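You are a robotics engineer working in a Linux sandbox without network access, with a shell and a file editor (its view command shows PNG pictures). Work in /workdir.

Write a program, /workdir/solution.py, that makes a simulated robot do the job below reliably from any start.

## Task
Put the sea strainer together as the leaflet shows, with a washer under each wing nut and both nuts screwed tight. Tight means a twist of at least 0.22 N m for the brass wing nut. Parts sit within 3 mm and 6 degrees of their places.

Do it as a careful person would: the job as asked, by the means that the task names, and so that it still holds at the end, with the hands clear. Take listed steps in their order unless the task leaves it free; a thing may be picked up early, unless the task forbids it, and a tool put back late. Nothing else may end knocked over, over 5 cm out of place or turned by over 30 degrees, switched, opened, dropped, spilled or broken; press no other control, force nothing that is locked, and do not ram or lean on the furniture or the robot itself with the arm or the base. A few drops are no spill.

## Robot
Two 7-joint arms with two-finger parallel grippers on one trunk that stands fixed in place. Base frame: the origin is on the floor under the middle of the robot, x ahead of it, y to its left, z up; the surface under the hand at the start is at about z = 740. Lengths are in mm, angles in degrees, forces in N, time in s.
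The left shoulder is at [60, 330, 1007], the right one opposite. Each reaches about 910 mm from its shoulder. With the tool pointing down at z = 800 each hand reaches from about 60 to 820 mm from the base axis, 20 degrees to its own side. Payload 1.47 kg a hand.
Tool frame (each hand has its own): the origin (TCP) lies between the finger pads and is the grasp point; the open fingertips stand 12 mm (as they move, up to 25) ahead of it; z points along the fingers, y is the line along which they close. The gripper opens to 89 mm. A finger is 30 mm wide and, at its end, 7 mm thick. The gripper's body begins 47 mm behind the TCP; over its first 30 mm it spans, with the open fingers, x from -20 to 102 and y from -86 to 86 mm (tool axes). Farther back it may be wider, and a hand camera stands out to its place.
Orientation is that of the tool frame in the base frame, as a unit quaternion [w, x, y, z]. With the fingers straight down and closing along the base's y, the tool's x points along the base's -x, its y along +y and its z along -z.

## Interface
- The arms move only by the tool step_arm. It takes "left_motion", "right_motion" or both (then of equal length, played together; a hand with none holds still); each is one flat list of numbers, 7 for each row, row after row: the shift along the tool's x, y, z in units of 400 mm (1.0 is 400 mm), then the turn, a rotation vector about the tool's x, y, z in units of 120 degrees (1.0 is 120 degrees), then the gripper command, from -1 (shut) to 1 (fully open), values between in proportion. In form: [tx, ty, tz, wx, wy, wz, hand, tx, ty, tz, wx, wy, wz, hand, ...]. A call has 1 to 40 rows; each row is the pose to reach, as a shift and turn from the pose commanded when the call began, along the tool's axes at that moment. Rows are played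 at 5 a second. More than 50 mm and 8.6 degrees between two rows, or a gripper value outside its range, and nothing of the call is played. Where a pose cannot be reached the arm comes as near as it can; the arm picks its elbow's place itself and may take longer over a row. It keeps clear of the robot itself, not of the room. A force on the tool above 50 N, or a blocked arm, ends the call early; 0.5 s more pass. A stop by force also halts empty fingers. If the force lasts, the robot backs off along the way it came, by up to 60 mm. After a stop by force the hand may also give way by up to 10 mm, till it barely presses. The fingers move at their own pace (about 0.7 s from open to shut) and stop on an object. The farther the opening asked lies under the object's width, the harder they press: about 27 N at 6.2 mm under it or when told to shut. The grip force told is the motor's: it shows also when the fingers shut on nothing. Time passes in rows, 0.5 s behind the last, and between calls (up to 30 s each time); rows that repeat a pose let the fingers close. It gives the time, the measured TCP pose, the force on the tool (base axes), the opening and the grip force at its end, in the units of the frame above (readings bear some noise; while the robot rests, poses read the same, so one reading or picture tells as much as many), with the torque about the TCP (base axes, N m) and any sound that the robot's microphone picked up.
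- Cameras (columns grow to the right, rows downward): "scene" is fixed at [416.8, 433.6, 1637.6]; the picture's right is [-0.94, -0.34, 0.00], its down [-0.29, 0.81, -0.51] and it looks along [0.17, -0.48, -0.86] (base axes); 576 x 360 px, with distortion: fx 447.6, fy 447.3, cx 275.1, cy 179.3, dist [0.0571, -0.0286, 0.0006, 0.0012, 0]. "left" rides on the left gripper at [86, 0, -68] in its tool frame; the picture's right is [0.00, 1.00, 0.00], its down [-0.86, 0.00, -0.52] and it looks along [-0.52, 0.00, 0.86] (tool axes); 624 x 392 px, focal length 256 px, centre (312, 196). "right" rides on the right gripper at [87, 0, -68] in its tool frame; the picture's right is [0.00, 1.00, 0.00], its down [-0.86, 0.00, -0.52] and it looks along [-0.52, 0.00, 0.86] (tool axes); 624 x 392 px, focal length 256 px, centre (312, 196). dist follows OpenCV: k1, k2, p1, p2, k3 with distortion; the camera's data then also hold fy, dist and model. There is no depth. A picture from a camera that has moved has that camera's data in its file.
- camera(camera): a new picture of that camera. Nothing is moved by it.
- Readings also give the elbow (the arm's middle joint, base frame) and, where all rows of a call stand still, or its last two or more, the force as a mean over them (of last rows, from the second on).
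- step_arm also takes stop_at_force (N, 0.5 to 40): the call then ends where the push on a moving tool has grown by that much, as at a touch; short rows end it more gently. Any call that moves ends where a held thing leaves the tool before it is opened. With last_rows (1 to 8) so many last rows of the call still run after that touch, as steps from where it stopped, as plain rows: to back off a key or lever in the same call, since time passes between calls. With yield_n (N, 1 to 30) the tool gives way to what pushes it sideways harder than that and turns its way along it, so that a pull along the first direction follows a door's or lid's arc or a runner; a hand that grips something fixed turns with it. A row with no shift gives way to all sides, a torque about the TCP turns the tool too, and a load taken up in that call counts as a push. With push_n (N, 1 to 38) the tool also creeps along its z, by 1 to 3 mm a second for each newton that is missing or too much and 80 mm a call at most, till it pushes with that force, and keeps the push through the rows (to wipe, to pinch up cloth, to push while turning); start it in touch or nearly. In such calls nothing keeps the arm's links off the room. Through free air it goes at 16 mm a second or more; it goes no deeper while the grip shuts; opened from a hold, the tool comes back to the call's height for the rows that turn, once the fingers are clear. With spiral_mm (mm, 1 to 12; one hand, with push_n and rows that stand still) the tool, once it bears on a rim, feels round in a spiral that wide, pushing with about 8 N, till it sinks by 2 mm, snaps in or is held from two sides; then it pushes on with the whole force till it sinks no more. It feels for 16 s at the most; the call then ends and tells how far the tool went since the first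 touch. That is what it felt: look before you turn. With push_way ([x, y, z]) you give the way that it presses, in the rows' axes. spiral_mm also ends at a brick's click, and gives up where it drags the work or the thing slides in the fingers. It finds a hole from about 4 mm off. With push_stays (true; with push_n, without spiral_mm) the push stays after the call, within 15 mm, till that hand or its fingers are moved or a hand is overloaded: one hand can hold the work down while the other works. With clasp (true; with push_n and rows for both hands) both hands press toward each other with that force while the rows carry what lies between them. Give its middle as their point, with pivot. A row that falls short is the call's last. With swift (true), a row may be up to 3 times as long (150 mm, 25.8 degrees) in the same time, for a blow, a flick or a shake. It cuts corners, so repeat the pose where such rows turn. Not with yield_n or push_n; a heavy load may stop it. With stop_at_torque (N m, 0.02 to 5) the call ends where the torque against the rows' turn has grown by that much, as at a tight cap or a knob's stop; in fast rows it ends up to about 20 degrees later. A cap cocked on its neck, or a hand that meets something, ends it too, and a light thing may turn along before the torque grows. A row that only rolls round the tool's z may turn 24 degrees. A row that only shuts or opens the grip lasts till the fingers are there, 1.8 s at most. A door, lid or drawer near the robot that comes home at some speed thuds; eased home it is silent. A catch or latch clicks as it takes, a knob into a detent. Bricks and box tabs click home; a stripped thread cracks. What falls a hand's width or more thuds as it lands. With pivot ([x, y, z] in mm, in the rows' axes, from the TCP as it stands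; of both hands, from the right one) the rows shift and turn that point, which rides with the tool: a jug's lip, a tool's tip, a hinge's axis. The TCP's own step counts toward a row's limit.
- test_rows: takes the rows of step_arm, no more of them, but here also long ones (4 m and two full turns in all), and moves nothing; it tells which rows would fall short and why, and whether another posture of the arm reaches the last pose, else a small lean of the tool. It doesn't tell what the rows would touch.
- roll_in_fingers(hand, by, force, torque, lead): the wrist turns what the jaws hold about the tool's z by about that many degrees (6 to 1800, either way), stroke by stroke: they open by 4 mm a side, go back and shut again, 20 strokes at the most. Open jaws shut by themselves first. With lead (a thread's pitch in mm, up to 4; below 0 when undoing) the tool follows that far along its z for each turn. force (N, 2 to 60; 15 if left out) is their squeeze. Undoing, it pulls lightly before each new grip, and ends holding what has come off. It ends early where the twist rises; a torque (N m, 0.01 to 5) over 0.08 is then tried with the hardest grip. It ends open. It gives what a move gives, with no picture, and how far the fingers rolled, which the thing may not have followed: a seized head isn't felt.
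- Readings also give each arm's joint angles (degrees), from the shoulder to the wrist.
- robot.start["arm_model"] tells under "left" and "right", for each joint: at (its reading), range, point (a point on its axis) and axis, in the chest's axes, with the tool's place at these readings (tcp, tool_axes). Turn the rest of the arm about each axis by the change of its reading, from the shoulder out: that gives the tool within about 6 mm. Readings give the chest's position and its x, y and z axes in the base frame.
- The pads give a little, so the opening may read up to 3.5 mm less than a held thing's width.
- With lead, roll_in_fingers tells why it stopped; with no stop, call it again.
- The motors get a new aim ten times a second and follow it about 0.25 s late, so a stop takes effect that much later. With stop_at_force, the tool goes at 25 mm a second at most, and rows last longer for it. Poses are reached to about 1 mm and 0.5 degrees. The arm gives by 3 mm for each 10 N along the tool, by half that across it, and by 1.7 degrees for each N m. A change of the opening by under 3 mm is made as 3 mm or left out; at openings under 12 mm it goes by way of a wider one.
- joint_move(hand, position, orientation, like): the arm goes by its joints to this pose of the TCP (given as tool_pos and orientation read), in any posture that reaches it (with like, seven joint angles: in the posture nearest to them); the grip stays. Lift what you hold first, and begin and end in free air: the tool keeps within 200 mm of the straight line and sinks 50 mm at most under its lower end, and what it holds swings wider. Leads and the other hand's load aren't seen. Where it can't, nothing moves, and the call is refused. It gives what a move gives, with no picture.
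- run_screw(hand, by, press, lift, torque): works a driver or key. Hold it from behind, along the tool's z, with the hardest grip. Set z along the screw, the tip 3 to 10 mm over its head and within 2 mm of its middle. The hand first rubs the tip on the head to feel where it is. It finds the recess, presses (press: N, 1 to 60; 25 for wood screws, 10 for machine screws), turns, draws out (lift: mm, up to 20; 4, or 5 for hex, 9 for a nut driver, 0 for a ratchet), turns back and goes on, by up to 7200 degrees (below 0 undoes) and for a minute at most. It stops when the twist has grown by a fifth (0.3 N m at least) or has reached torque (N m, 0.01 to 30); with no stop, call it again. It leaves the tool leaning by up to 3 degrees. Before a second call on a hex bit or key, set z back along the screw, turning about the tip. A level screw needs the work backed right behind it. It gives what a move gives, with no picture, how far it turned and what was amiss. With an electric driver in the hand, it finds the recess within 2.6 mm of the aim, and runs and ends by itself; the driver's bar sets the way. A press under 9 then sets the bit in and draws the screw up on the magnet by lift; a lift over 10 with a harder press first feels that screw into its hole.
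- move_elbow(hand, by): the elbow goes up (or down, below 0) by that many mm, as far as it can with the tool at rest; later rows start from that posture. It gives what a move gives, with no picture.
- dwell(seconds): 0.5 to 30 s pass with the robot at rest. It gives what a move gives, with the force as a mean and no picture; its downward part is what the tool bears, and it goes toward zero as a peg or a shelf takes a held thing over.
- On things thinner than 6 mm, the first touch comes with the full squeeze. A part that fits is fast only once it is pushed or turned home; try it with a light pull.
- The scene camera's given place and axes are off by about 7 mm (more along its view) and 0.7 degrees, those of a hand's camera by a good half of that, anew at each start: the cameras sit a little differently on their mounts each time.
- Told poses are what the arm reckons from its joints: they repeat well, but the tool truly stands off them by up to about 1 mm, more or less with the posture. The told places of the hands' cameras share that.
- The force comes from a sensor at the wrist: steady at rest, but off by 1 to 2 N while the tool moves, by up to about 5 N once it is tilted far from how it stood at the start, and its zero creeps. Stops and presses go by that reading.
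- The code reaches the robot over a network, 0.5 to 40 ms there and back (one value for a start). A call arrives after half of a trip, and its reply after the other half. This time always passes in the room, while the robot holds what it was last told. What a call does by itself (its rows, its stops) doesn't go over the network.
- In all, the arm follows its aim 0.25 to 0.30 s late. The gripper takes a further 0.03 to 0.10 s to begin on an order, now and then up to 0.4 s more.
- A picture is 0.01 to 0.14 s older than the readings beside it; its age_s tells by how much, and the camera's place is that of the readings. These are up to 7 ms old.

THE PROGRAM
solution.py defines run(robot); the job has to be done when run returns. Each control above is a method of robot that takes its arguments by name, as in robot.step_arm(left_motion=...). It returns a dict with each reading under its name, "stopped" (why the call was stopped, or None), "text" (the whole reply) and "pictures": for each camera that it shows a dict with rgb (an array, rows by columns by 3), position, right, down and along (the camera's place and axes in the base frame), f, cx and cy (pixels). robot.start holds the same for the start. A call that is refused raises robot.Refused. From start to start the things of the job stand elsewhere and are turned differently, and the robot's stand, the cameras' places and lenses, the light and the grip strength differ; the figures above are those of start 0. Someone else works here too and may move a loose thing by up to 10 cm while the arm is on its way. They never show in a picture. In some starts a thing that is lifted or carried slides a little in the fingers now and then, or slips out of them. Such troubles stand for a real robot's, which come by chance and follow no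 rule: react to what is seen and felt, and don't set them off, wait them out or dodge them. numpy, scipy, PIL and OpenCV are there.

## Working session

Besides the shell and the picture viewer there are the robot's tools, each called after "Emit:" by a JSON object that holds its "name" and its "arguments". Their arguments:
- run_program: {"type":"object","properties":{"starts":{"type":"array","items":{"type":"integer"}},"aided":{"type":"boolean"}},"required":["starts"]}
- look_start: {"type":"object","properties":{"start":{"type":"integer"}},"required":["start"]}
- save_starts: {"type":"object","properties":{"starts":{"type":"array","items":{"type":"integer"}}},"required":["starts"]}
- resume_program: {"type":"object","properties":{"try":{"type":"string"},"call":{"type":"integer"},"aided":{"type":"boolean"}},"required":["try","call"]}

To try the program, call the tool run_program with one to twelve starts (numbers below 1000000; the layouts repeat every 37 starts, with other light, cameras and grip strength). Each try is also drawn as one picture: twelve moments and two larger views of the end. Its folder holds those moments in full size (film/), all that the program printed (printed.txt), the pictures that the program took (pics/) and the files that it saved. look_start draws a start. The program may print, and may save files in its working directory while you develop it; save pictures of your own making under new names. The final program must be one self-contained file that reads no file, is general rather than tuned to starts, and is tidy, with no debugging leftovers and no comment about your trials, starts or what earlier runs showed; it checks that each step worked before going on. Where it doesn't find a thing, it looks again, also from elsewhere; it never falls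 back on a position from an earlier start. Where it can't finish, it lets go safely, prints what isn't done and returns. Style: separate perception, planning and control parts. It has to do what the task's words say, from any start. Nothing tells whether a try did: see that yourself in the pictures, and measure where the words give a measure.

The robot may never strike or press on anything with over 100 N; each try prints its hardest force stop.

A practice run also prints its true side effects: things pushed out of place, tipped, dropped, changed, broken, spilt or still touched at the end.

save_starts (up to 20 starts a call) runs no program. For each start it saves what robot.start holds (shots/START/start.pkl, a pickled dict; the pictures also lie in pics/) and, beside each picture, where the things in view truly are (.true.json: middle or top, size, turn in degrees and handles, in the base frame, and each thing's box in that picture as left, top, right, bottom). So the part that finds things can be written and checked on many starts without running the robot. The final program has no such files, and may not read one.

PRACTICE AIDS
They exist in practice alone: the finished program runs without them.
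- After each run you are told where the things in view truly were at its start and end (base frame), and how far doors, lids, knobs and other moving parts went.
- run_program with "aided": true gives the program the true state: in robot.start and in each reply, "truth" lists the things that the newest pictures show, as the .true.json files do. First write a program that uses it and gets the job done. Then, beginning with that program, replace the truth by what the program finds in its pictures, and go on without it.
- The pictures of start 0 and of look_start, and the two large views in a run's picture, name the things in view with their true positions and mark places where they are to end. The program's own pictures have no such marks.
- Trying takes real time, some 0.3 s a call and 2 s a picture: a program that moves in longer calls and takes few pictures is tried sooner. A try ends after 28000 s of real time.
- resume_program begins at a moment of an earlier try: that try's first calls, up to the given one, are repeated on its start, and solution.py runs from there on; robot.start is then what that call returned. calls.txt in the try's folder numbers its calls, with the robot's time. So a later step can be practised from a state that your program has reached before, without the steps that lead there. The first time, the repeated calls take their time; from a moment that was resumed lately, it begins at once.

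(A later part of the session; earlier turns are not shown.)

View /workdir/v/m.png

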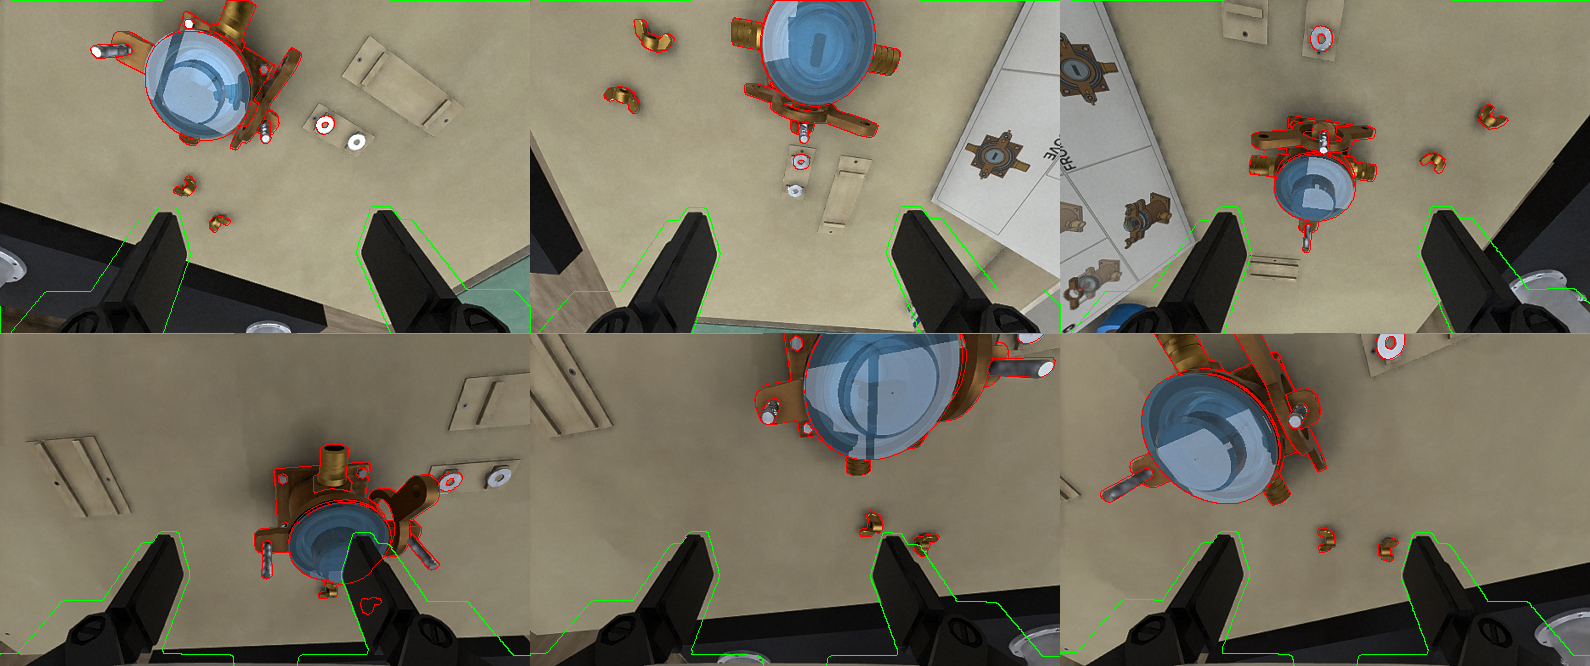

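```bash
cd /workdir; ls; wc -l src/*.py; cat dev/drop.py; cat dev/hook.py; cat build.py
```

```text
build.py
crop.py
dev
mont.py
pics
runs
shots
solution.py
src
src_035
start0
v
   219 src/p0_base.py
   459 src/p1_see.py
   264 src/p2_world.py
   524 src/p3_plan.py
   210 src/p4_ctl.py
   579 src/p5_job.py
  2255 total
# practice only: lets each part go once on its way over the body
_D=dict(kinds=['seal','lid','yoke','washer','nut','basket'],done=set(),rng=None,on=False,radius=100,stop='nut')
_S.limit=1400
_lu=Job.line_up
def _line(s,arm,stud):
    _D['on']=True
    try: return _lu(s,arm,stud)
    finally: _D['on']=False
Job.line_up=_line
_fo=Arm.follow
def _follow2(s,legs,pace=45.0):
    k=s.load and s.load.part.kind
    if not(_D['on'] and k in _D['kinds'] and k not in _D['done']): return _fo(s,legs,pace)
    if _D['rng'] is None: _D['rng']=np.random.default_rng(int(abs(s.robot.start['left_tool_pos'][0])*1000))
    rows=s.steps(legs,8.0);c=_S.job.world.body[:2,3]
    at=np.array([apply(r@s.load.grip,SHAPES[k].middle) for r in rows]);d=norm(at[:,:2]-c)
    want=_D['rng'].uniform(8,_D['radius']+(20 if k in('nut','washer') else 0))
    ok=np.flatnonzero((d<want)&(at[:,2]>TABLE_Z+100))
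    if not len(ok): return _fo(s,legs,pace)
    _D['done'].add(k);i=ok[0]
    _fo(s,[rows[:i+1]],pace);s.set_gap(min(s.load.width+10,89));_p('DROP',k,'at',at[i]-(*c,TABLE_Z))
    s.gap_aim=0;s.play([shift(z=12)@s.aim]*3);_D['rep']=k
    raise Setback('dropped on purpose')
Arm.follow=_follow2
def _rep(r,s,arm):
    if _D.get('rep'):
        T=[t for t in _S.truth if _KIND.get(t['name'])==_D['rep']]
        if T: _p('LANDED',_D.pop('rep'),f'v{_S.n-1}',[(np.array(t['centre'])-s.world.body[:3,3],t['tilt'],t['yaw']) for t in T])
_wrap(Job,'look',_rep)
def _asm(s):
    s.survey()
    for a in (('basket',),('seal',),('lid',),('yoke',),('washer',1),('washer',-1),('nut',1)):
        try: s.install(*a)
        except Unfinished as e: _p('Stopped FAILED',e);s.free_hands()
        if a[0]==_D['stop']: break
Job.assemble=_asm
# ---- development hook (not part of the final program) ----
import pickle as _pk, time as _time, traceback as _tb, os as _os, copy as _copy
np.set_printoptions(precision=1, suppress=True, linewidth=200)
_KIND={'strainer basket':'basket','lid seal':'seal','clear lid':'lid','lid yoke':'yoke','steel washer':'washer','brass wing nut':'nut'}
class _S: limit=1000; n=0; calls=0; truth=[]; job=None; t0=_time.time(); views=[]
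_J=open('joints.txt','w')
_L=open('log.txt','w')
_print=print
def print(*a): _print(*a,file=_L,flush=True)
def _p(*a): print(f'[{_S.calls}]',*a)
def _f(T): return f"{T[:3,3]} hd{float(heading_of(T)):.0f} ln{float(lean_of(T)):.0f}"
def _terr(kind,P):
    T=[t for t in _S.truth if _KIND.get(t['name'])==kind]
    m=apply(P,SHAPES[kind].middle);s=f'{m} tl{tilt(P):.0f}'
    if not T: return s
    t=min(T,key=lambda t:norm(m-t['centre']))
    yaw=bearing(P[:3,0])+(90 if kind in('yoke','basket') else 0)
    return s+f" | err{m-t['centre']} tl{t['tilt']}"+(f" dyaw{wrap(yaw-t['yaw'],180):.1f}" if kind in('yoke','basket','nut') else '')
class _Robot:
    def __init__(s,r): s._r=r; s.start=r.start; s.Refused=r.Refused
    def __getattr__(s,name):
        f=getattr(s._r,name)
        def g(**k):
            if _S.calls>_S.limit: raise RuntimeError('dev limit')
            r=f(**k);_S.calls+=1
            if name=='camera': _S.truth=r.get('truth') or []
            else:
                x=[l for l in r['text'].split('\n') if l.startswith(('heard','the right tool went','the left tool went')) or 'fall short' in l]
                if r.get('stopped') and 'asked' not in r['stopped']: x.append('STOP '+r['stopped'])
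                for h in HANDS:
                    if h+'_motion' in k and name=='step_arm': _J.write(repr((_S.calls,h,r[h+'_tool_pos'],r[h+'_orientation'],r[h+'_joint angles'],r[h+'_elbow']))+'\n');_J.flush()
                if x: _p('   ',' / '.join(x)[:260])
            return r
        return g
def _wrap(cls,name,after=None,before=None):
    f=getattr(cls,name)
    def g(s,*a,**k):
        if before: before(s,*a,**k)
        r=f(s,*a,**k)
        if after: after(r,s,*a,**k)
        return r
    setattr(cls,name,g)
def _flush():
    for v,d in _S.views:
        d['models']=_S.job.world.models() if _S.job else []; d['corr']=v.camera.correction; d['cal']=v.camera.calibrated; d['tint']=v.camera.table_colour
        _pk.dump(d,open(f"w{v.n:03d}.pkl",'wb'))
    _S.views=[]
_view=Arm.view
def _v(s,picture=None):
    _flush()
    pic=picture or s.robot.camera(camera=s.hand)['pictures'][s.hand]
    v=_view(s,pic);v.n=_S.n;_S.n+=1
    _S.views.append((v,dict(pic=pic,hand=s.hand,tool=s.tool,gap=s.gap,truth=_S.truth,before=_S.job.world.models() if _S.job else [],load=s.load and (s.load.part.kind,s.load.grip),call=_S.calls)));return v
Arm.view=_v
def _snap(job,tag):
    _flush();_p('==',tag,'clock',max(a.readings['clock'] for a in job.arms.values()),'real %.0f'%(_time.time()-_S.t0),'cpu %.0f'%_time.process_time())
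def _surv(r,s):
    w=s.world;_p('body',w.body[:3,3],'%.2f'%bearing(w.body[:3,0]),[(c.correction[:3,3],rotation_vector(c.correction).round(2).tolist()) for c in w.cameras.values()])
    _S.truth=list({(t['name'],tuple(t.get('centre',[0]))):t for t in s.arms['left'].robot.start.get('truth',[])}.values())
    for p in w.parts: _p('  ',p.kind,'MISSING' if p.pose is None else '%.2f '%p.score+_terr(p.kind,p.pose))
    np.savez_compressed('ground.npz',h=w.ground.height,s=w.ground.smooth,v=w.ground.viewed)
_wrap(Job,'survey',_surv)
_wrap(Ground,'add_leaflet',lambda r,s,f:_p('leaflet',f[:2,3],'%.1f'%bearing(f[:3,0])))
_wrap(Job,'install',before=lambda s,*a:_snap(s,f'install {a}'))
_wrap(Job,'screw',before=lambda s,*a:_snap(s,f'screw {a}'))
_wrap(Job,'take',before=lambda s,p:_p('take',f'v{_S.n-1}',p.hand,_f(p.tool),'seats' if p.seats else 'DETOUR','w%.0f e%.0f'%(p.pinch.width,norm(p.entry[:3,3]-p.tool[:3,3])),'c%.0f'%p.cost,'sc%.2f'%p.part.score,_terr(p.part.kind,p.part.pose)))
_wrap(World,'in_hand',lambda r,s,part,v,grip:_p('  held',f'v{v.n}','%.2f/%.1f'%(r.score,r.seen),'slid',(inverse(v.tool)@r.pose)[:3,3]-grip[:3,3],rotation_vector(inverse(v.tool)@r.pose@inverse(grip)),_terr(part.kind,r.pose)))
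_wrap(World,'on_seat',lambda r,s,part,v,g:_p('  on_seat',f'v{v.n}','%.2f/%.1f'%(r[0].score,r[0].seen),r[1][:3,3],_terr(part.kind,r[0].pose)))
_wrap(Job,'insert',lambda r,s,arm,tool:_p('  insert',r,_f(tool),'off',arm.tool[:3,3]-tool[:3,3],'F',arm.force,'gap',arm.gap))
_wrap(Job,'let_go',before=lambda s,arm,*a:_p('  let_go',_f(arm.tool),'gap',arm.gap,'F',arm.force))
_wrap(Job,'stroke',lambda r,s,arm,nut,t:r and _p('  stroke stop','roll %.0f'%arm.roll))
_wrap(Arm,'wind_up',lambda r,s,a:r or _p('  wind_up FAILED'),lambda s,a:setattr(_S,'r0',s.roll))
_wrap(Arm,'untwist',lambda r,s,t:_p('  untwist',s.hand,_S.j,'->',s.joints),lambda s,t:setattr(_S,'j',s.joints))
_wrap(Job,'tighten',before=lambda s,*a:_snap(s,f'tighten {a}'))
_co=Job.close_on
def _close(s,p): _co(s,p);_p('  closed',s.gap,s.squeeze,'z',s.tool[2,3],'F',s.force)
Job.close_on=staticmethod(_close)
_wrap(Job,'nudge_seal',before=lambda s,a,o:_p('  nudge',o[:3,3]))
_wrap(Arm,'press',lambda r,s,*a,**k:_p('  pressed',s.tool[:3,3],s.force))
_wu=Arm.wind_up
def _wind(s,*a):
    _S.wl=[]
    try: return _wu(s,*a)
    finally: _p('   wind from %.0f'%_S.r0,' '.join(_S.wl[-8:]));_S.wl=None
Arm.wind_up=_wind;_S.wl=None
_wrap(Arm,'play',lambda r,s,*a,**k:_S.wl is not None and _S.wl.append('%.0f:%.2f/%.1f/%.0f/F%.0f'%(s.roll,s.twist,s.gap,s.squeeze,norm(s.force))))
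_wrap(Job,'study',before=lambda s,p:_p('  study',p.kind))
_wrap(Part,'forget',before=lambda s:_p('  lost',s.kind,f'v{_S.n-1}',s.last_place))
_run=run
def run(robot):
    init=Job.__init__
    def i2(s,r): init(s,r);_S.job=s
    Job.__init__=i2
    try: _run(_Robot(robot))
    except Exception: print(_tb.format_exc())
    _snap(_S.job,'end')
_wrap(Job,'hover',lambda r,s,p,h:_S.verbose and _p('  hover',r,h,p.hand,_f(p.tool),'w%.0f c%.0f'%(p.pinch.width,p.cost)));_S.verbose=True
def _ff(r,s,kind,views,near):
    P=s.loose(kind);_p('  fallen',kind,[v.n for v in views],'NONE' if not P else '%.2f '%P[0].score+_terr(kind,P[0].pose))
_wrap(World,'find_fallen',_ff)
import glob,sys
s=''.join(open(f).read() for f in sorted(glob.glob('/workdir/src/p*.py')))
open('/workdir/dev/sol.py','w').write(s)
for f in sys.argv[1:]:
    if f!='final': s+='\n\n'+open(f).read()
if sys.argv[1:]: open('/workdir/solution.py','w').write(s)
```

```bash
cd /workdir; cat src/p5_job.py
```

```text
# ======================================================================================
# The job
# ======================================================================================

TIGHT_TWIST, SNUG_TWIST = 0.36, 0.14
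STUDS = (1, -1)
FORK_GAP, FORK_CLEAR_GAP, FORK_PLAY = 13.0, 49.0, 17.0


class Job:
    def __init__(self, robot):
        self.world = World()
        self.arms = {hand: Arm(robot, hand, self.world.cameras[hand]) for hand in HANDS}
        self.first_views = {hand: arm.view(robot.start["pictures"][hand]) for hand, arm in self.arms.items()}
        self.tight = set()

    # ---- getting about ----

    def travel(self, arm, goal, gap=None):
        """Takes a hand to a pose over all obstacles; returns False if it finds no way there."""
        for other in self.arms.values():
            if other is not arm:
                self.park(other)
        if arm.twisted:
            self.park(arm)
        arrived = self._go(arm, goal, gap)
        if arrived:
            arm.raise_elbow()
        return arrived

    def _go(self, arm, goal, gap):
        load = arm.load and apply(arm.load.grip, SHAPES[arm.load.part.kind].points)
        space = Space(self.world, arm.load and arm.load.part)
        legs = route(arm.hand, arm.aim, arm.roll, goal, space, arm.gap, load)
        aside = not legs and way_out(self.world, arm.hand, arm.aim, arm.gap, arm.load and arm.load.part, load)
        if aside:
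            arm.follow(aside, 12.0)
            legs = route(arm.hand, arm.aim, arm.roll, goal, space, arm.gap, load)
        if legs and gap is not None and abs(gap - arm.gap_aim) > 1:
            risen = legs[0][0]
            legs = route(arm.hand, risen, arm.roll, goal, space, gap)
            legs = legs and [[risen]] + legs
            if not legs or not arm.reaches(legs):
                return False
            if norm(legs[1][0][:3, 3] - arm.aim[:3, 3]) > 2:
                arm.follow(legs[:2])
            arm.gap_aim, legs = gap, legs[2:]
        elif not legs or not arm.reaches(legs):
            return False
        arm.follow(legs, 30.0 if arm.load else 45.0)
        return True

    def park(self, arm):
        """Takes a hand out of the other's way, to its own side, and puts its arm's posture right."""
        if arm.parked:
            return
        spot = (300.0, 430.0 * SIDE[arm.hand], TABLE_Z + Ground.TALLEST + 55)
        roll = np.clip(arm.roll, 60, 290)
        tools = [tool_pose(arm.hand, spot, turned, lean) for lean in (0, 30, 60) for turned in (roll, 130.0)]
        if not any(self._go(arm, tool, None if arm.load else FULLY_OPEN) for tool in tools):
            raise Setback(f"the {arm.hand} arm found no way aside")
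        if arm.twisted or abs(arm.joints[2]) > 25 or lean_of(arm.aim) > 10:
            arm.untwist(tools[0])
        arm.parked = True

    def hand_cost(self, hand, tools):
        arm = self.arms[hand]
        return 6.0 * arm.parked + 0.03 * abs(roll_of(hand, tools) - arm.roll)

    # ---- looking ----

    def look(self, arm):
        view = arm.view()
        if arm.load:
            arm.load.part.pose = view.tool @ arm.load.grip
        self.world.update(view)
        return view

    def view_of(self, point, distance, hands=HANDS, roll=None, aside=0.0):
        """Brings a camera to look at a point; returns its arm, or None."""
        space = Space(self.world)
        options = [(cost + 8 * self.arms[hand].parked, hand, tool) for hand in hands for cost, tool in
                   viewpoints(hand, point, distance, space, self.arms[hand].roll if roll is None else roll, aside)[:3]]
        for _, hand, tool in sorted(options, key=lambda option: option[0]):
            if self.travel(self.arms[hand], tool, FULLY_OPEN):
                return self.arms[hand]
        return None

    def survey(self):
        """Finds the body, learns from it how each camera sits, and takes stock of the bench."""
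        world = self.world
        for view in self.first_views.values():
            world.spot_body(view)
        for point in self.search_points():
            if world.body_rating > 0.3:
                break
            arm = self.view_of(point, 330.0)
            if arm:
                world.spot_body(arm.view())
        if world.body is None:
            raise Unfinished("the strainer's body was not found")
        poses, views = [], []
        for hand in HANDS:
            own = []
            for roll, distance, aside in ((45, 240, 0), (125, 170, 70), (215, 200, -80), (295, 120, 0), (170, 260, 40)):
                if self.view_of(apply(world.body, (0, 0, 80)), distance, [hand], roll, aside):
                    own.append(self.arms[hand].view())
                    world.spot_body(own[-1])
                if len(own) == 4:
                    break
            poses.append(calibrate(own, world.body, []) if own else None)
            views += own
        if any(place is None for place in poses):
            raise Unfinished("the cameras could not be calibrated on the body")
        step = inverse(poses[0]) @ poses[1]
        world.body = poses[0] @ shift(*step[:3, 3] / 2) @ turn(z=wrap(rotation_vector(step)[2], 180) / 2)
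        views = list(self.first_views.values()) + views
        leaflet = find_leaflet(views)
        if leaflet is not None:
            world.ground.add_leaflet(leaflet)
        for view in views:
            world.update(view)

    def search_points(self):
        points = [np.array([x, y, TABLE_Z]) for x in (420.0, 620.0, 820.0) for y in (-440.0, -220.0, 0.0, 220.0, 440.0)]
        return sorted(points, key=lambda point: (point[1] > 0, norm(point - (620, 0, TABLE_Z))))

    def search_rounds(self, kind):
        """Looks to take in turn, as arguments of view_of, each lot with the point that it surrounds, if any."""
        world, centre = self.world, self.world.body[:3, 3]
        for part in world.parts:
            if part.kind == kind and part.pose is None and part.last_place is not None:
                point = np.array([*part.last_place[:2], TABLE_Z + 50 * world.by_body(part.last_place)])
                yield point, [(point, 160.0, HANDS, roll) for roll in (None, 60, 180, 300)]
        hand = seating_hand(world, "lid", None)
        for first in (45, 0):
            yield centre, [(centre + apply(turn(z=side), (45, 0, 30)), 130.0, [hand], roll_from(hand, centre, side))
                           for side in range(first, 360, 90)]
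            yield None, [(point, 210.0, HANDS, 240 - 4 * first) for point in self.search_points()]
            world.ruled_out.clear()

    def find(self, kind):
        """The loose parts of a kind whose places are known; searches the bench while there are none."""
        world, views = self.world, []
        for near, looks in self.search_rounds(kind):
            for look in looks:
                if world.loose(kind):
                    return world.loose(kind)
                arm = self.view_of(*look)
                if arm:
                    views.append(self.look(arm))
            if near is None:
                views = []
            elif len(views) > 1 and not world.loose(kind):
                world.find_fallen(kind, views, near)
        if not world.loose(kind):
            raise Unfinished(f"no {kind} was found")
        return world.loose(kind)

    # ---- taking and putting down ----

    def approach(self, kind, stud):
        """Brings a hand over a part, looking and planning anew as it nears; returns the plan.

        Returns None if a part turns out to lie in its place already.
        """
        last, stage, studied = None, 0, 0
        for _ in range(10):
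            for part in self.find(kind):
                arm = self.world.near_seat(part, stud) and not part.inspected and self.view_of(part.middle, 70.0)
                if arm:
                    return self.confirm(arm, part, stud)
            options = sorted((plan for part in self.find(kind) for plan in plans(self.world, part, stud, self.hand_cost)[:4]),
                             key=lambda plan: plan.cost - 25 * self._continues(plan, last))
            if stage == 2 and options and self._continues(options[0], last):
                return options[0]
            near = options and last and options[0].hand == last.hand and norm(options[0].part.middle - last.tool[:3, 3]) < 130
            stage = min(stage, 1) if near else 0
            last = next((plan for plan in options if self.hover(plan, (105.0, 52.0)[stage])), None)
            if last:
                self.look(self.arms[last.hand])
                stage += 1
            elif studied < 2:
                self.study(self.find(kind)[-studied])
                studied += 1
            else:
                self.world.distrust(self.find(kind)[0])
                break
        raise Setback(f"no hand got a good way to the {kind}")

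    def hover(self, plan, height):
        """Holds the open hand that high over a part, turned as for its grip; returns whether it got there."""
        top = apply(plan.part.pose, SHAPES[plan.part.kind].points)[:, 2].max()
        over = shift(z=max(top + height - plan.entry[2, 3], 25.0)) @ plan.entry
        over = shift(z=max(8 - Space(self.world).clearance(plan.hand, over, FULLY_OPEN), 0)) @ over
        if self.travel(self.arms[plan.hand], over, FULLY_OPEN):
            return True
        plan.part.failed_grips.append(plan.tool)
        return False

    @staticmethod
    def _continues(plan, last):
        if last is None or plan.hand != last.hand:
            return False
        step = inverse(last.tool) @ plan.tool
        return bool(norm(step[:3, 3]) < 9 and norm(rotation_vector(step)) < 12)

    def study(self, part):
        """Looks at a part and what surrounds it from two sides."""
        point = part.middle
        for roll in (80, 260):
            arm = self.view_of(point, 150.0, roll=roll)
            if arm:
                self.look(arm)

    def reach_in(self, plan):
        """Brings the fingers down on both sides of a part."""
        arm, part, pinch = self.arms[plan.hand], plan.part, plan.pinch
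        top = apply(part.pose, SHAPES[part.kind].points)[:, 2].max()
        tips = apply(plan.tool, hand_points(round(pinch.opening))[0])[:, 2].min()
        arm.gap_aim = pinch.opening
        arm.follow([[shift(z=arm.aim[2, 3] - plan.entry[2, 3]) @ plan.entry],
                    [shift(z=max(top + 5 - tips, 6)) @ plan.entry]], 12.0)
        if norm(plan.entry[:3, 3] - plan.tool[:3, 3]) > 1 and any(
                arm.lower(shift(z=2.5) @ tool, pace=4.0) for tool in (plan.entry, plan.tool)):
            arm.move(shift(z=6) @ plan.entry, 8.0)
            raise Setback(f"a finger met something beside the {part.kind}")
        to_touch = tips < TABLE_Z + 1.5 or pinch.press > 0
        arm.lower(shift(z=-2.5 * to_touch) @ plan.tool, last=6.0 if to_touch else 2.0)
        if arm.tool[2, 3] - plan.tool[2, 3] > pinch.slack + 0.3 * min(len(part.failed_grips) - 1, 3):
            raise Setback(f"a finger met something over the {part.kind}")

    @staticmethod
    def close_on(arm, pinch):
        if pinch.press:
            for arm.gap_aim in (pinch.opening, 0.0):
                arm.press([arm.aim] * 6, pinch.press)
        else:
            arm.set_gap(0.0)

    def take(self, plan):
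        """Grips a part, lifts it a little and finds how it sits in the fingers."""
        arm, part, pinch = self.arms[plan.hand], plan.part, plan.pinch
        part.failed_grips.append(plan.tool)
        self.reach_in(plan)
        self.close_on(arm, pinch)
        width, off = arm.gap, inverse(arm.tool) @ plan.tool
        if abs(width - pinch.width) < min(4.5, 0.6 * pinch.width) or part.kind == "nut" and 12 < width < 43:
            part.state = HELD
            arm.load = Load(part, shift(off[0, 3], 0, off[2, 3]) @ inverse(plan.tool) @ part.pose, width)
        else:
            arm.set_gap(pinch.opening)
        if norm(plan.entry[:3, 3] - plan.tool[:3, 3]) > 1:
            arm.follow([[shift(z=3) @ plan.tool], [shift(z=3) @ plan.entry]], 6.0)
        if not arm.load:
            part.views = []
            if part.score < FOUND_SCORE:
                part.forget()
            raise Setback(f"the fingers did not close on the {part.kind}")
        self.lift(arm, plan.seats)

    def lift(self, arm, to_seat):
        """Raises a gripped part clear of its surroundings; puts it back if it sticks, or sags too much to be seated."""
        part, grip, width = arm.load
        freeing = [move @ arm.aim for move in unhooking(self.world, part)]
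        room = Space(self.world, part).clearance(arm.hand, freeing[-1], width, apply(grip, SHAPES[part.kind].points))
        stuck = arm.play(arm.steps([[tool] for tool in freeing] + [[shift(z=16 + max(-room, 0)) @ freeing[-1]]], 5.0),
                         stop_at_force=12.0)
        if not stuck:
            self.check_load(arm)
        sags = to_seat and part.kind == "seal" and tilt(inverse(grip) @ arm.load.grip) > 5 and len(part.failed_grips) < 4
        if stuck or sags:
            failed, arm.load = part.failed_grips, arm.load._replace(grip=grip)
            arm.lower(nearest_on(freeing[:1] + freeing, arm.aim))
            self.let_go(arm)
            part.failed_grips = failed
            raise Setback(f"the {part.kind} did not come up well")

    def check_load(self, arm):
        """Makes sure that the hand still holds its part and measures how; returns the view."""
        part = arm.load.part
        if not arm.holds():
            raise Setback(f"the {part.kind} slipped out of the fingers")
        view = arm.view()
        found = self.world.in_hand(part, view, arm.load.grip)
        if found.score > 0.35:
            arm.load = arm.load._replace(grip=inverse(view.tool) @ found.pose)
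        part.put(view.tool @ arm.load.grip)
        return view

    def let_go(self, arm, by=14.0):
        """Opens the fingers; the part is then taken to be where it was held."""
        part, grip, width = arm.load
        arm.load, part.state, part.failed_grips, part.inspected = None, LOOSE, [], False
        part.put(arm.tool @ grip)
        arm.set_gap(min(max(width, arm.gap) + by, FULLY_OPEN))

    def set_down(self, arm, stud):
        """Stands the held part on a free spot, as upright as the hand can."""
        part, grip, _ = arm.load
        for tool in itertools.islice(set_down_tools(self.world, part, stud, grip, arm.gap, arm.hand), 0, 40, 2):
            if self.travel(arm, shift(z=18) @ tool):
                break
        else:
            raise Setback(f"no free spot was in reach for the {part.kind}")
        arm.lower(shift(z=-8) @ tool, force=3.0, pace=1.6, last=1.0)
        self.let_go(arm, 16.0)
        if tilt(part.pose) < 40:
            part.put(shift(*part.pose[:2, 3], TABLE_Z) @ turn(*swing(part.pose[:3, 2], UP)) @ pose(part.pose[:3, :3]))
        arm.follow([[shift(z=3) @ arm.aim @ shift(z=-24)], [shift(z=35) @ arm.aim @ shift(z=-24)]], 12.0)

    def recover(self, setback):
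        print(f"Trying again: {setback}.")
        self.free_hands()

    def free_hands(self):
        """Puts down what a hand still holds, and forgets the place of a part that fell."""
        for arm in self.arms.values():
            if arm.load and arm.holds():
                try:
                    self.set_down(arm, None)
                except Setback:
                    pass
            if arm.load and not arm.holds():
                part, grip, width = arm.load
                arm.load = None
                part.put(arm.tool @ grip)
                part.forget()
                arm.set_gap(min(width + 16, FULLY_OPEN))
            if arm.load:
                raise Unfinished(f"the {arm.load.part.kind} could not be put down")

    # ---- putting a part in its place ----

    def line_up(self, arm, stud):
        """Holds the part over its seat; returns the tool pose that seats it, or None if the hand cannot."""
        world, part = self.world, arm.load.part
        rise = shift(z=HOVER_HEIGHT - SEAT_HEIGHT[part.kind] - RELEASE_HEIGHT.get(part.kind, 0.0))
        goal, offset = None, np.eye(4)
        for _ in range(5):
            def nearness(tools):
                return (0.03 if goal is None else 0.5) * abs(roll_of(arm.hand, tools) - arm.roll)

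            tool, _ = best_seat_tool(world, Space(world, part), part.kind, stud, arm.load.grip, arm.gap + 10, arm.hand, nearness)
            if tool is None:
                return None
            tool = offset @ tool
            if goal is None:
                if not self.travel(arm, rise @ tool):
                    return None
            else:
                step = inverse(rise @ goal) @ rise @ tool
                if norm(step[:3, 3]) < 2.5 and norm(rotation_vector(step)) < 2.5:
                    return tool
                arm.follow([[shift(z=4) @ rise @ tool], [rise @ tool]], 12.0)
            goal = tool
            offset = world.body_in(self.check_load(arm)) @ inverse(world.body)
        return goal

    def insert(self, arm, tool):
        """Lowers the held part to its seat, feeling for the way in if it catches; returns whether it got there."""
        kind = arm.load.part.kind
        entry = shift(z={"basket": 22.0, "seal": 7.0, "lid": 12.0}.get(kind, STUD_TOP + 2.5 - SEAT_HEIGHT[kind]
                                                                   - RELEASE_HEIGHT.get(kind, 0.0))) @ tool
        end = shift(z=0.0 if kind == "washer" else -3.0) @ tool
        allowed = {"yoke": 4.0, "washer": 5.0, "nut": 6.0}.get(kind, 3.0)
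        arm.move(shift(z=arm.aim[2, 3] - tool[2, 3]) @ tool, 10.0)
        if not arm.lower(entry, pace=4.5, last=1.0):
            arm.lower(end, pace=1.5, last=1.0)
        if arm.tool[2, 3] - tool[2, 3] > allowed and kind != "seal":
            arm.press([arm.aim] * 5, 5.0, spiral_mm=3.0)
        return arm.tool[2, 3] - tool[2, 3] < allowed

    def seat(self, arm, stud):
        """Puts the held part in its place; returns False if this grip does not allow it."""
        part = arm.load.part
        for _ in range(3):
            tool = self.line_up(arm, stud)
            if tool is None:
                return False
            if self.insert(arm, tool):
                break
            arm.move(shift(z=TABLE_Z + HOVER_HEIGHT + 4 - (arm.tool @ arm.load.grip)[2, 3]) @ arm.aim, 8.0)
            self.check_load(arm)
        else:
            raise Setback(f"the {part.kind} did not go into its place")
        if part.kind == "nut":
            arm.press(starting_turn(arm.hand, arm.aim, arm.aim @ arm.load.grip, min(200.0, arm.spare_turn)), 4.0)
        self.let_go(arm, 10.0 if part.kind == "seal" else 14.0)
        arm.move(shift(z=30) @ arm.aim, 15.0)
        arm.set_gap(FULLY_OPEN if part.kind != "seal" else arm.gap_aim)
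        self.confirm(arm, part, stud)
        return True

    def inspect(self, arm, part):
        """Looks at a part on the body, in doubt from two sides; returns its pose in its seat's frame, or None."""
        offsets = []
        for further in (False, True):
            if further and not self.view_of(part.pose[:3, 3], 70.0, [arm.hand], 80.0 if arm.roll > 170 else 260.0):
                break
            found, offset = self.world.on_seat(part, arm.view(), part.pose)
            if found.score > 0.4:
                offsets.append(offset)
                if part.kind != "seal" and sits(part.kind, offset):
                    return offset
        return mean_pose(offsets) if offsets else None

    def nudge_seal(self, arm, offset):
        """Wipes a seal off the lip with the fingertips, toward its place."""
        seat = self.world.seat("seal")
        way = -seat[:3, :2] @ unit(offset[:2, 3])
        for tool in nudge_tools(arm.hand, seat @ offset, way):
            if self.travel(arm, shift(z=14) @ tool, 0.0):
                arm.lower(shift(z=-6) @ tool, pace=2.0, last=8.0)
                arm.press(arm.steps([[shift(*way * (norm(offset[:2, 3]) + 2)) @ arm.aim]], 0.7), 3.0)
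                arm.move(shift(z=30) @ arm.aim, 10.0)
                arm.set_gap(FULLY_OPEN)
                return

    def confirm(self, arm, part, stud):
        """Makes sure that a part that lies on the body sits in its place."""
        kind, seat = part.kind, self.world.seat(part.kind, stud)
        height = part.pose[2, 3] - seat[2, 3] if kind == "nut" else 0.0
        part.put(seat @ shift(z=height) @ turn(z=bearing((inverse(seat) @ part.pose)[:3, 0])))
        part.stud, part.inspected = stud, True
        offset = self.inspect(arm, part)
        for _ in range(2):
            if kind == "seal" and offset is not None and rides(offset):
                self.nudge_seal(arm, offset)
                offset = self.inspect(arm, part)
        if offset is not None and sits(kind, offset):
            part.state = SEATED
            part.put(seat @ offset if kind == "nut" else part.pose)
            return
        part.stud = None
        if offset is None:
            part.forget()
        else:
            part.put(seat @ offset, 0.7)
        raise Setback(f"the {kind} does not sit in its place")

    def install(self, kind, stud=None):
        """Gets one part from wherever it lies into its place."""
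        for _ in range(20):
            try:
                plan = self.approach(kind, stud)
                if plan:
                    arm = self.arms[plan.hand]
                    self.take(plan)
                    if not (plan.seats and self.seat(arm, stud)):
                        self.set_down(arm, stud)
            except Setback as setback:
                self.recover(setback)
            if self.world.seated(kind, stud):
                return
        raise Unfinished(f"the {kind} could not be put in its place")

    # ---- screwing the nuts down ----

    def measure_nut(self, arm, nut):
        """Finds a nut's height and the bearing of its wings; returns its height over its seat."""
        seat = self.world.seat("nut", nut.stud)
        view = arm.view()
        found, offset = self.world.on_seat(nut, view, nut.pose)
        if found.score < 0.5:
            found, offset = max((self.world.on_seat(nut, view, nut.pose @ turn(z=yaw)) for yaw in range(0, 180, 30)),
                                key=lambda result: result[0].score)
        if found.score > 0.35:
            nut.put(seat @ shift(z=offset[2, 3]) @ turn(z=bearing(offset[:3, 0])))
        return nut.pose[2, 3] - seat[2, 3]

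    def straddle(self, nut):
        """Brings the open fingers down on both sides of a nut's wings; returns the arm."""
        arm = self.arms[seating_hand(self.world, "nut", nut.stud)]
        for height in (14.0, 0.0):
            first = stroke_rolls(arm.hand)[0]
            wings = SIDE[arm.hand] * (bearing(nut.pose[:3, 0]) - bearing(nut.pose[:3, 3] - SHOULDER[arm.hand]))
            tool = fork_tool(arm.hand, nut.pose, first + wrap(wings - first + 45 * SIDE[arm.hand], 180) - 45 * SIDE[arm.hand])
            if tool is None or not self.travel(arm, shift(z=14.0) @ tool, FORK_CLEAR_GAP):
                raise Setback("a wing nut is out of reach")
            if height:
                self.measure_nut(arm, nut)
            elif arm.lower(tool, force=6.0):
                raise Setback("a finger met something over a wing nut")
        return arm

    def stroke(self, arm, nut, turning):
        """Half closes the fingers on a nut's wings, turns it by the given move, and opens them again."""
        arm.set_gap(FORK_GAP)
        start, roll = arm.aim, arm.roll
        result = turning()
        turned = max(abs(arm.roll - roll) - FORK_PLAY, 0.0)
        sunk = shift(z=-turned / 360 * THREAD_PITCH)
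        nut.put(sunk @ nut.pose @ turn(z=-turned))
        arm.move(sunk @ start @ turn(z=turned))
        arm.set_gap(FORK_CLEAR_GAP)
        return result

    def screw(self, stud, down_to, most=30):
        """Screws a nut down by half turns till it is that near its seat or snug; returns whether it is snug."""
        nut = self.world.seated("nut", stud)
        arm = self.straddle(nut)
        heights = [self.measure_nut(arm, nut)]
        while heights[-1] > down_to and len(heights) <= most:
            if len(heights) > 5 and heights[-6] - heights[-1] < 1.2:
                raise Setback("a wing nut does not go down its stud")
            if arm.spare_turn < 110:
                arm.play(arm.spin_rows(-180, 22.0))
            angle, pace = min(arm.spare_turn - 10, 180.0 + FORK_PLAY), 20.0 if heights[-1] > 0.3 else 6.0
            resisted = self.stroke(arm, nut, lambda: arm.play(
                arm.spin_rows(angle, pace, angle / 360 * THREAD_PITCH), stop_at_torque=SNUG_TWIST))
            heights.append(self.measure_nut(arm, nut))
            if resisted and heights[-1] < 2.0:
                return True
            arm.move(shift(z=fork_tool(arm.hand, nut.pose, 170.0)[2, 3] - arm.aim[2, 3]) @ arm.aim)
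        return False

    def tighten(self, stud):
        """Turns a snug nut on till it stands a twist well over the one that counts as tight."""
        nut = self.world.seated("nut", stud)
        arm = self.straddle(nut)
        self.tight.discard(stud)
        if not self.stroke(arm, nut, lambda: arm.wind_up(TIGHT_TWIST)):
            raise Setback("a wing nut is not tight yet")
        if abs(self.measure_nut(arm, nut)) > 3.5:
            raise Setback("a wing nut binds before it is down")
        self.tight.add(stud)

    def persist(self, step, *arguments):
        for _ in range(5):
            try:
                return step(*arguments)
            except Setback as setback:
                self.recover(setback)
        raise Unfinished("a wing nut could not be screwed down")

    def fasten(self):
        """Runs both nuts down, so that the yoke stays level, and then tightens them in turn."""
        for stud in STUDS:
            self.install("nut", stud)
            self.persist(self.screw, stud, 0.3)
        for _ in range(12):
            higher = max(STUDS, key=lambda stud: self.world.seated("nut", stud).pose[2, 3])
            if self.persist(self.screw, higher, -5.0, 1):
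                break
        for stud in (-higher, higher) * 2:
            self.persist(self.tighten, stud)

    # ---- the whole ----

    def assemble(self):
        self.survey()
        for kind in ("basket", "seal", "lid", "yoke"):
            self.install(kind)
        for stud in STUDS:
            self.install("washer", stud)
        self.fasten()

    def withdraw(self):
        self.free_hands()
        for arm in self.arms.values():
            self.park(arm)

    def left_undone(self):
        undone = [f"the {part.kind} is not in its place" for part in self.world.parts if part.state != SEATED]
        return undone + ["a wing nut is not tight"] * (2 - len(self.tight))


def run(robot):
    job = Job(robot)
    for step in (job.assemble, job.withdraw):
        try:
            step()
        except (Unfinished, Setback, robot.Refused) as trouble:
            print(f"Stopped: {trouble}.")
    undone = job.left_undone()
    print("Not done: " + "; ".join(undone) + "." if undone else "The strainer is put together and both nuts are tight.")
```

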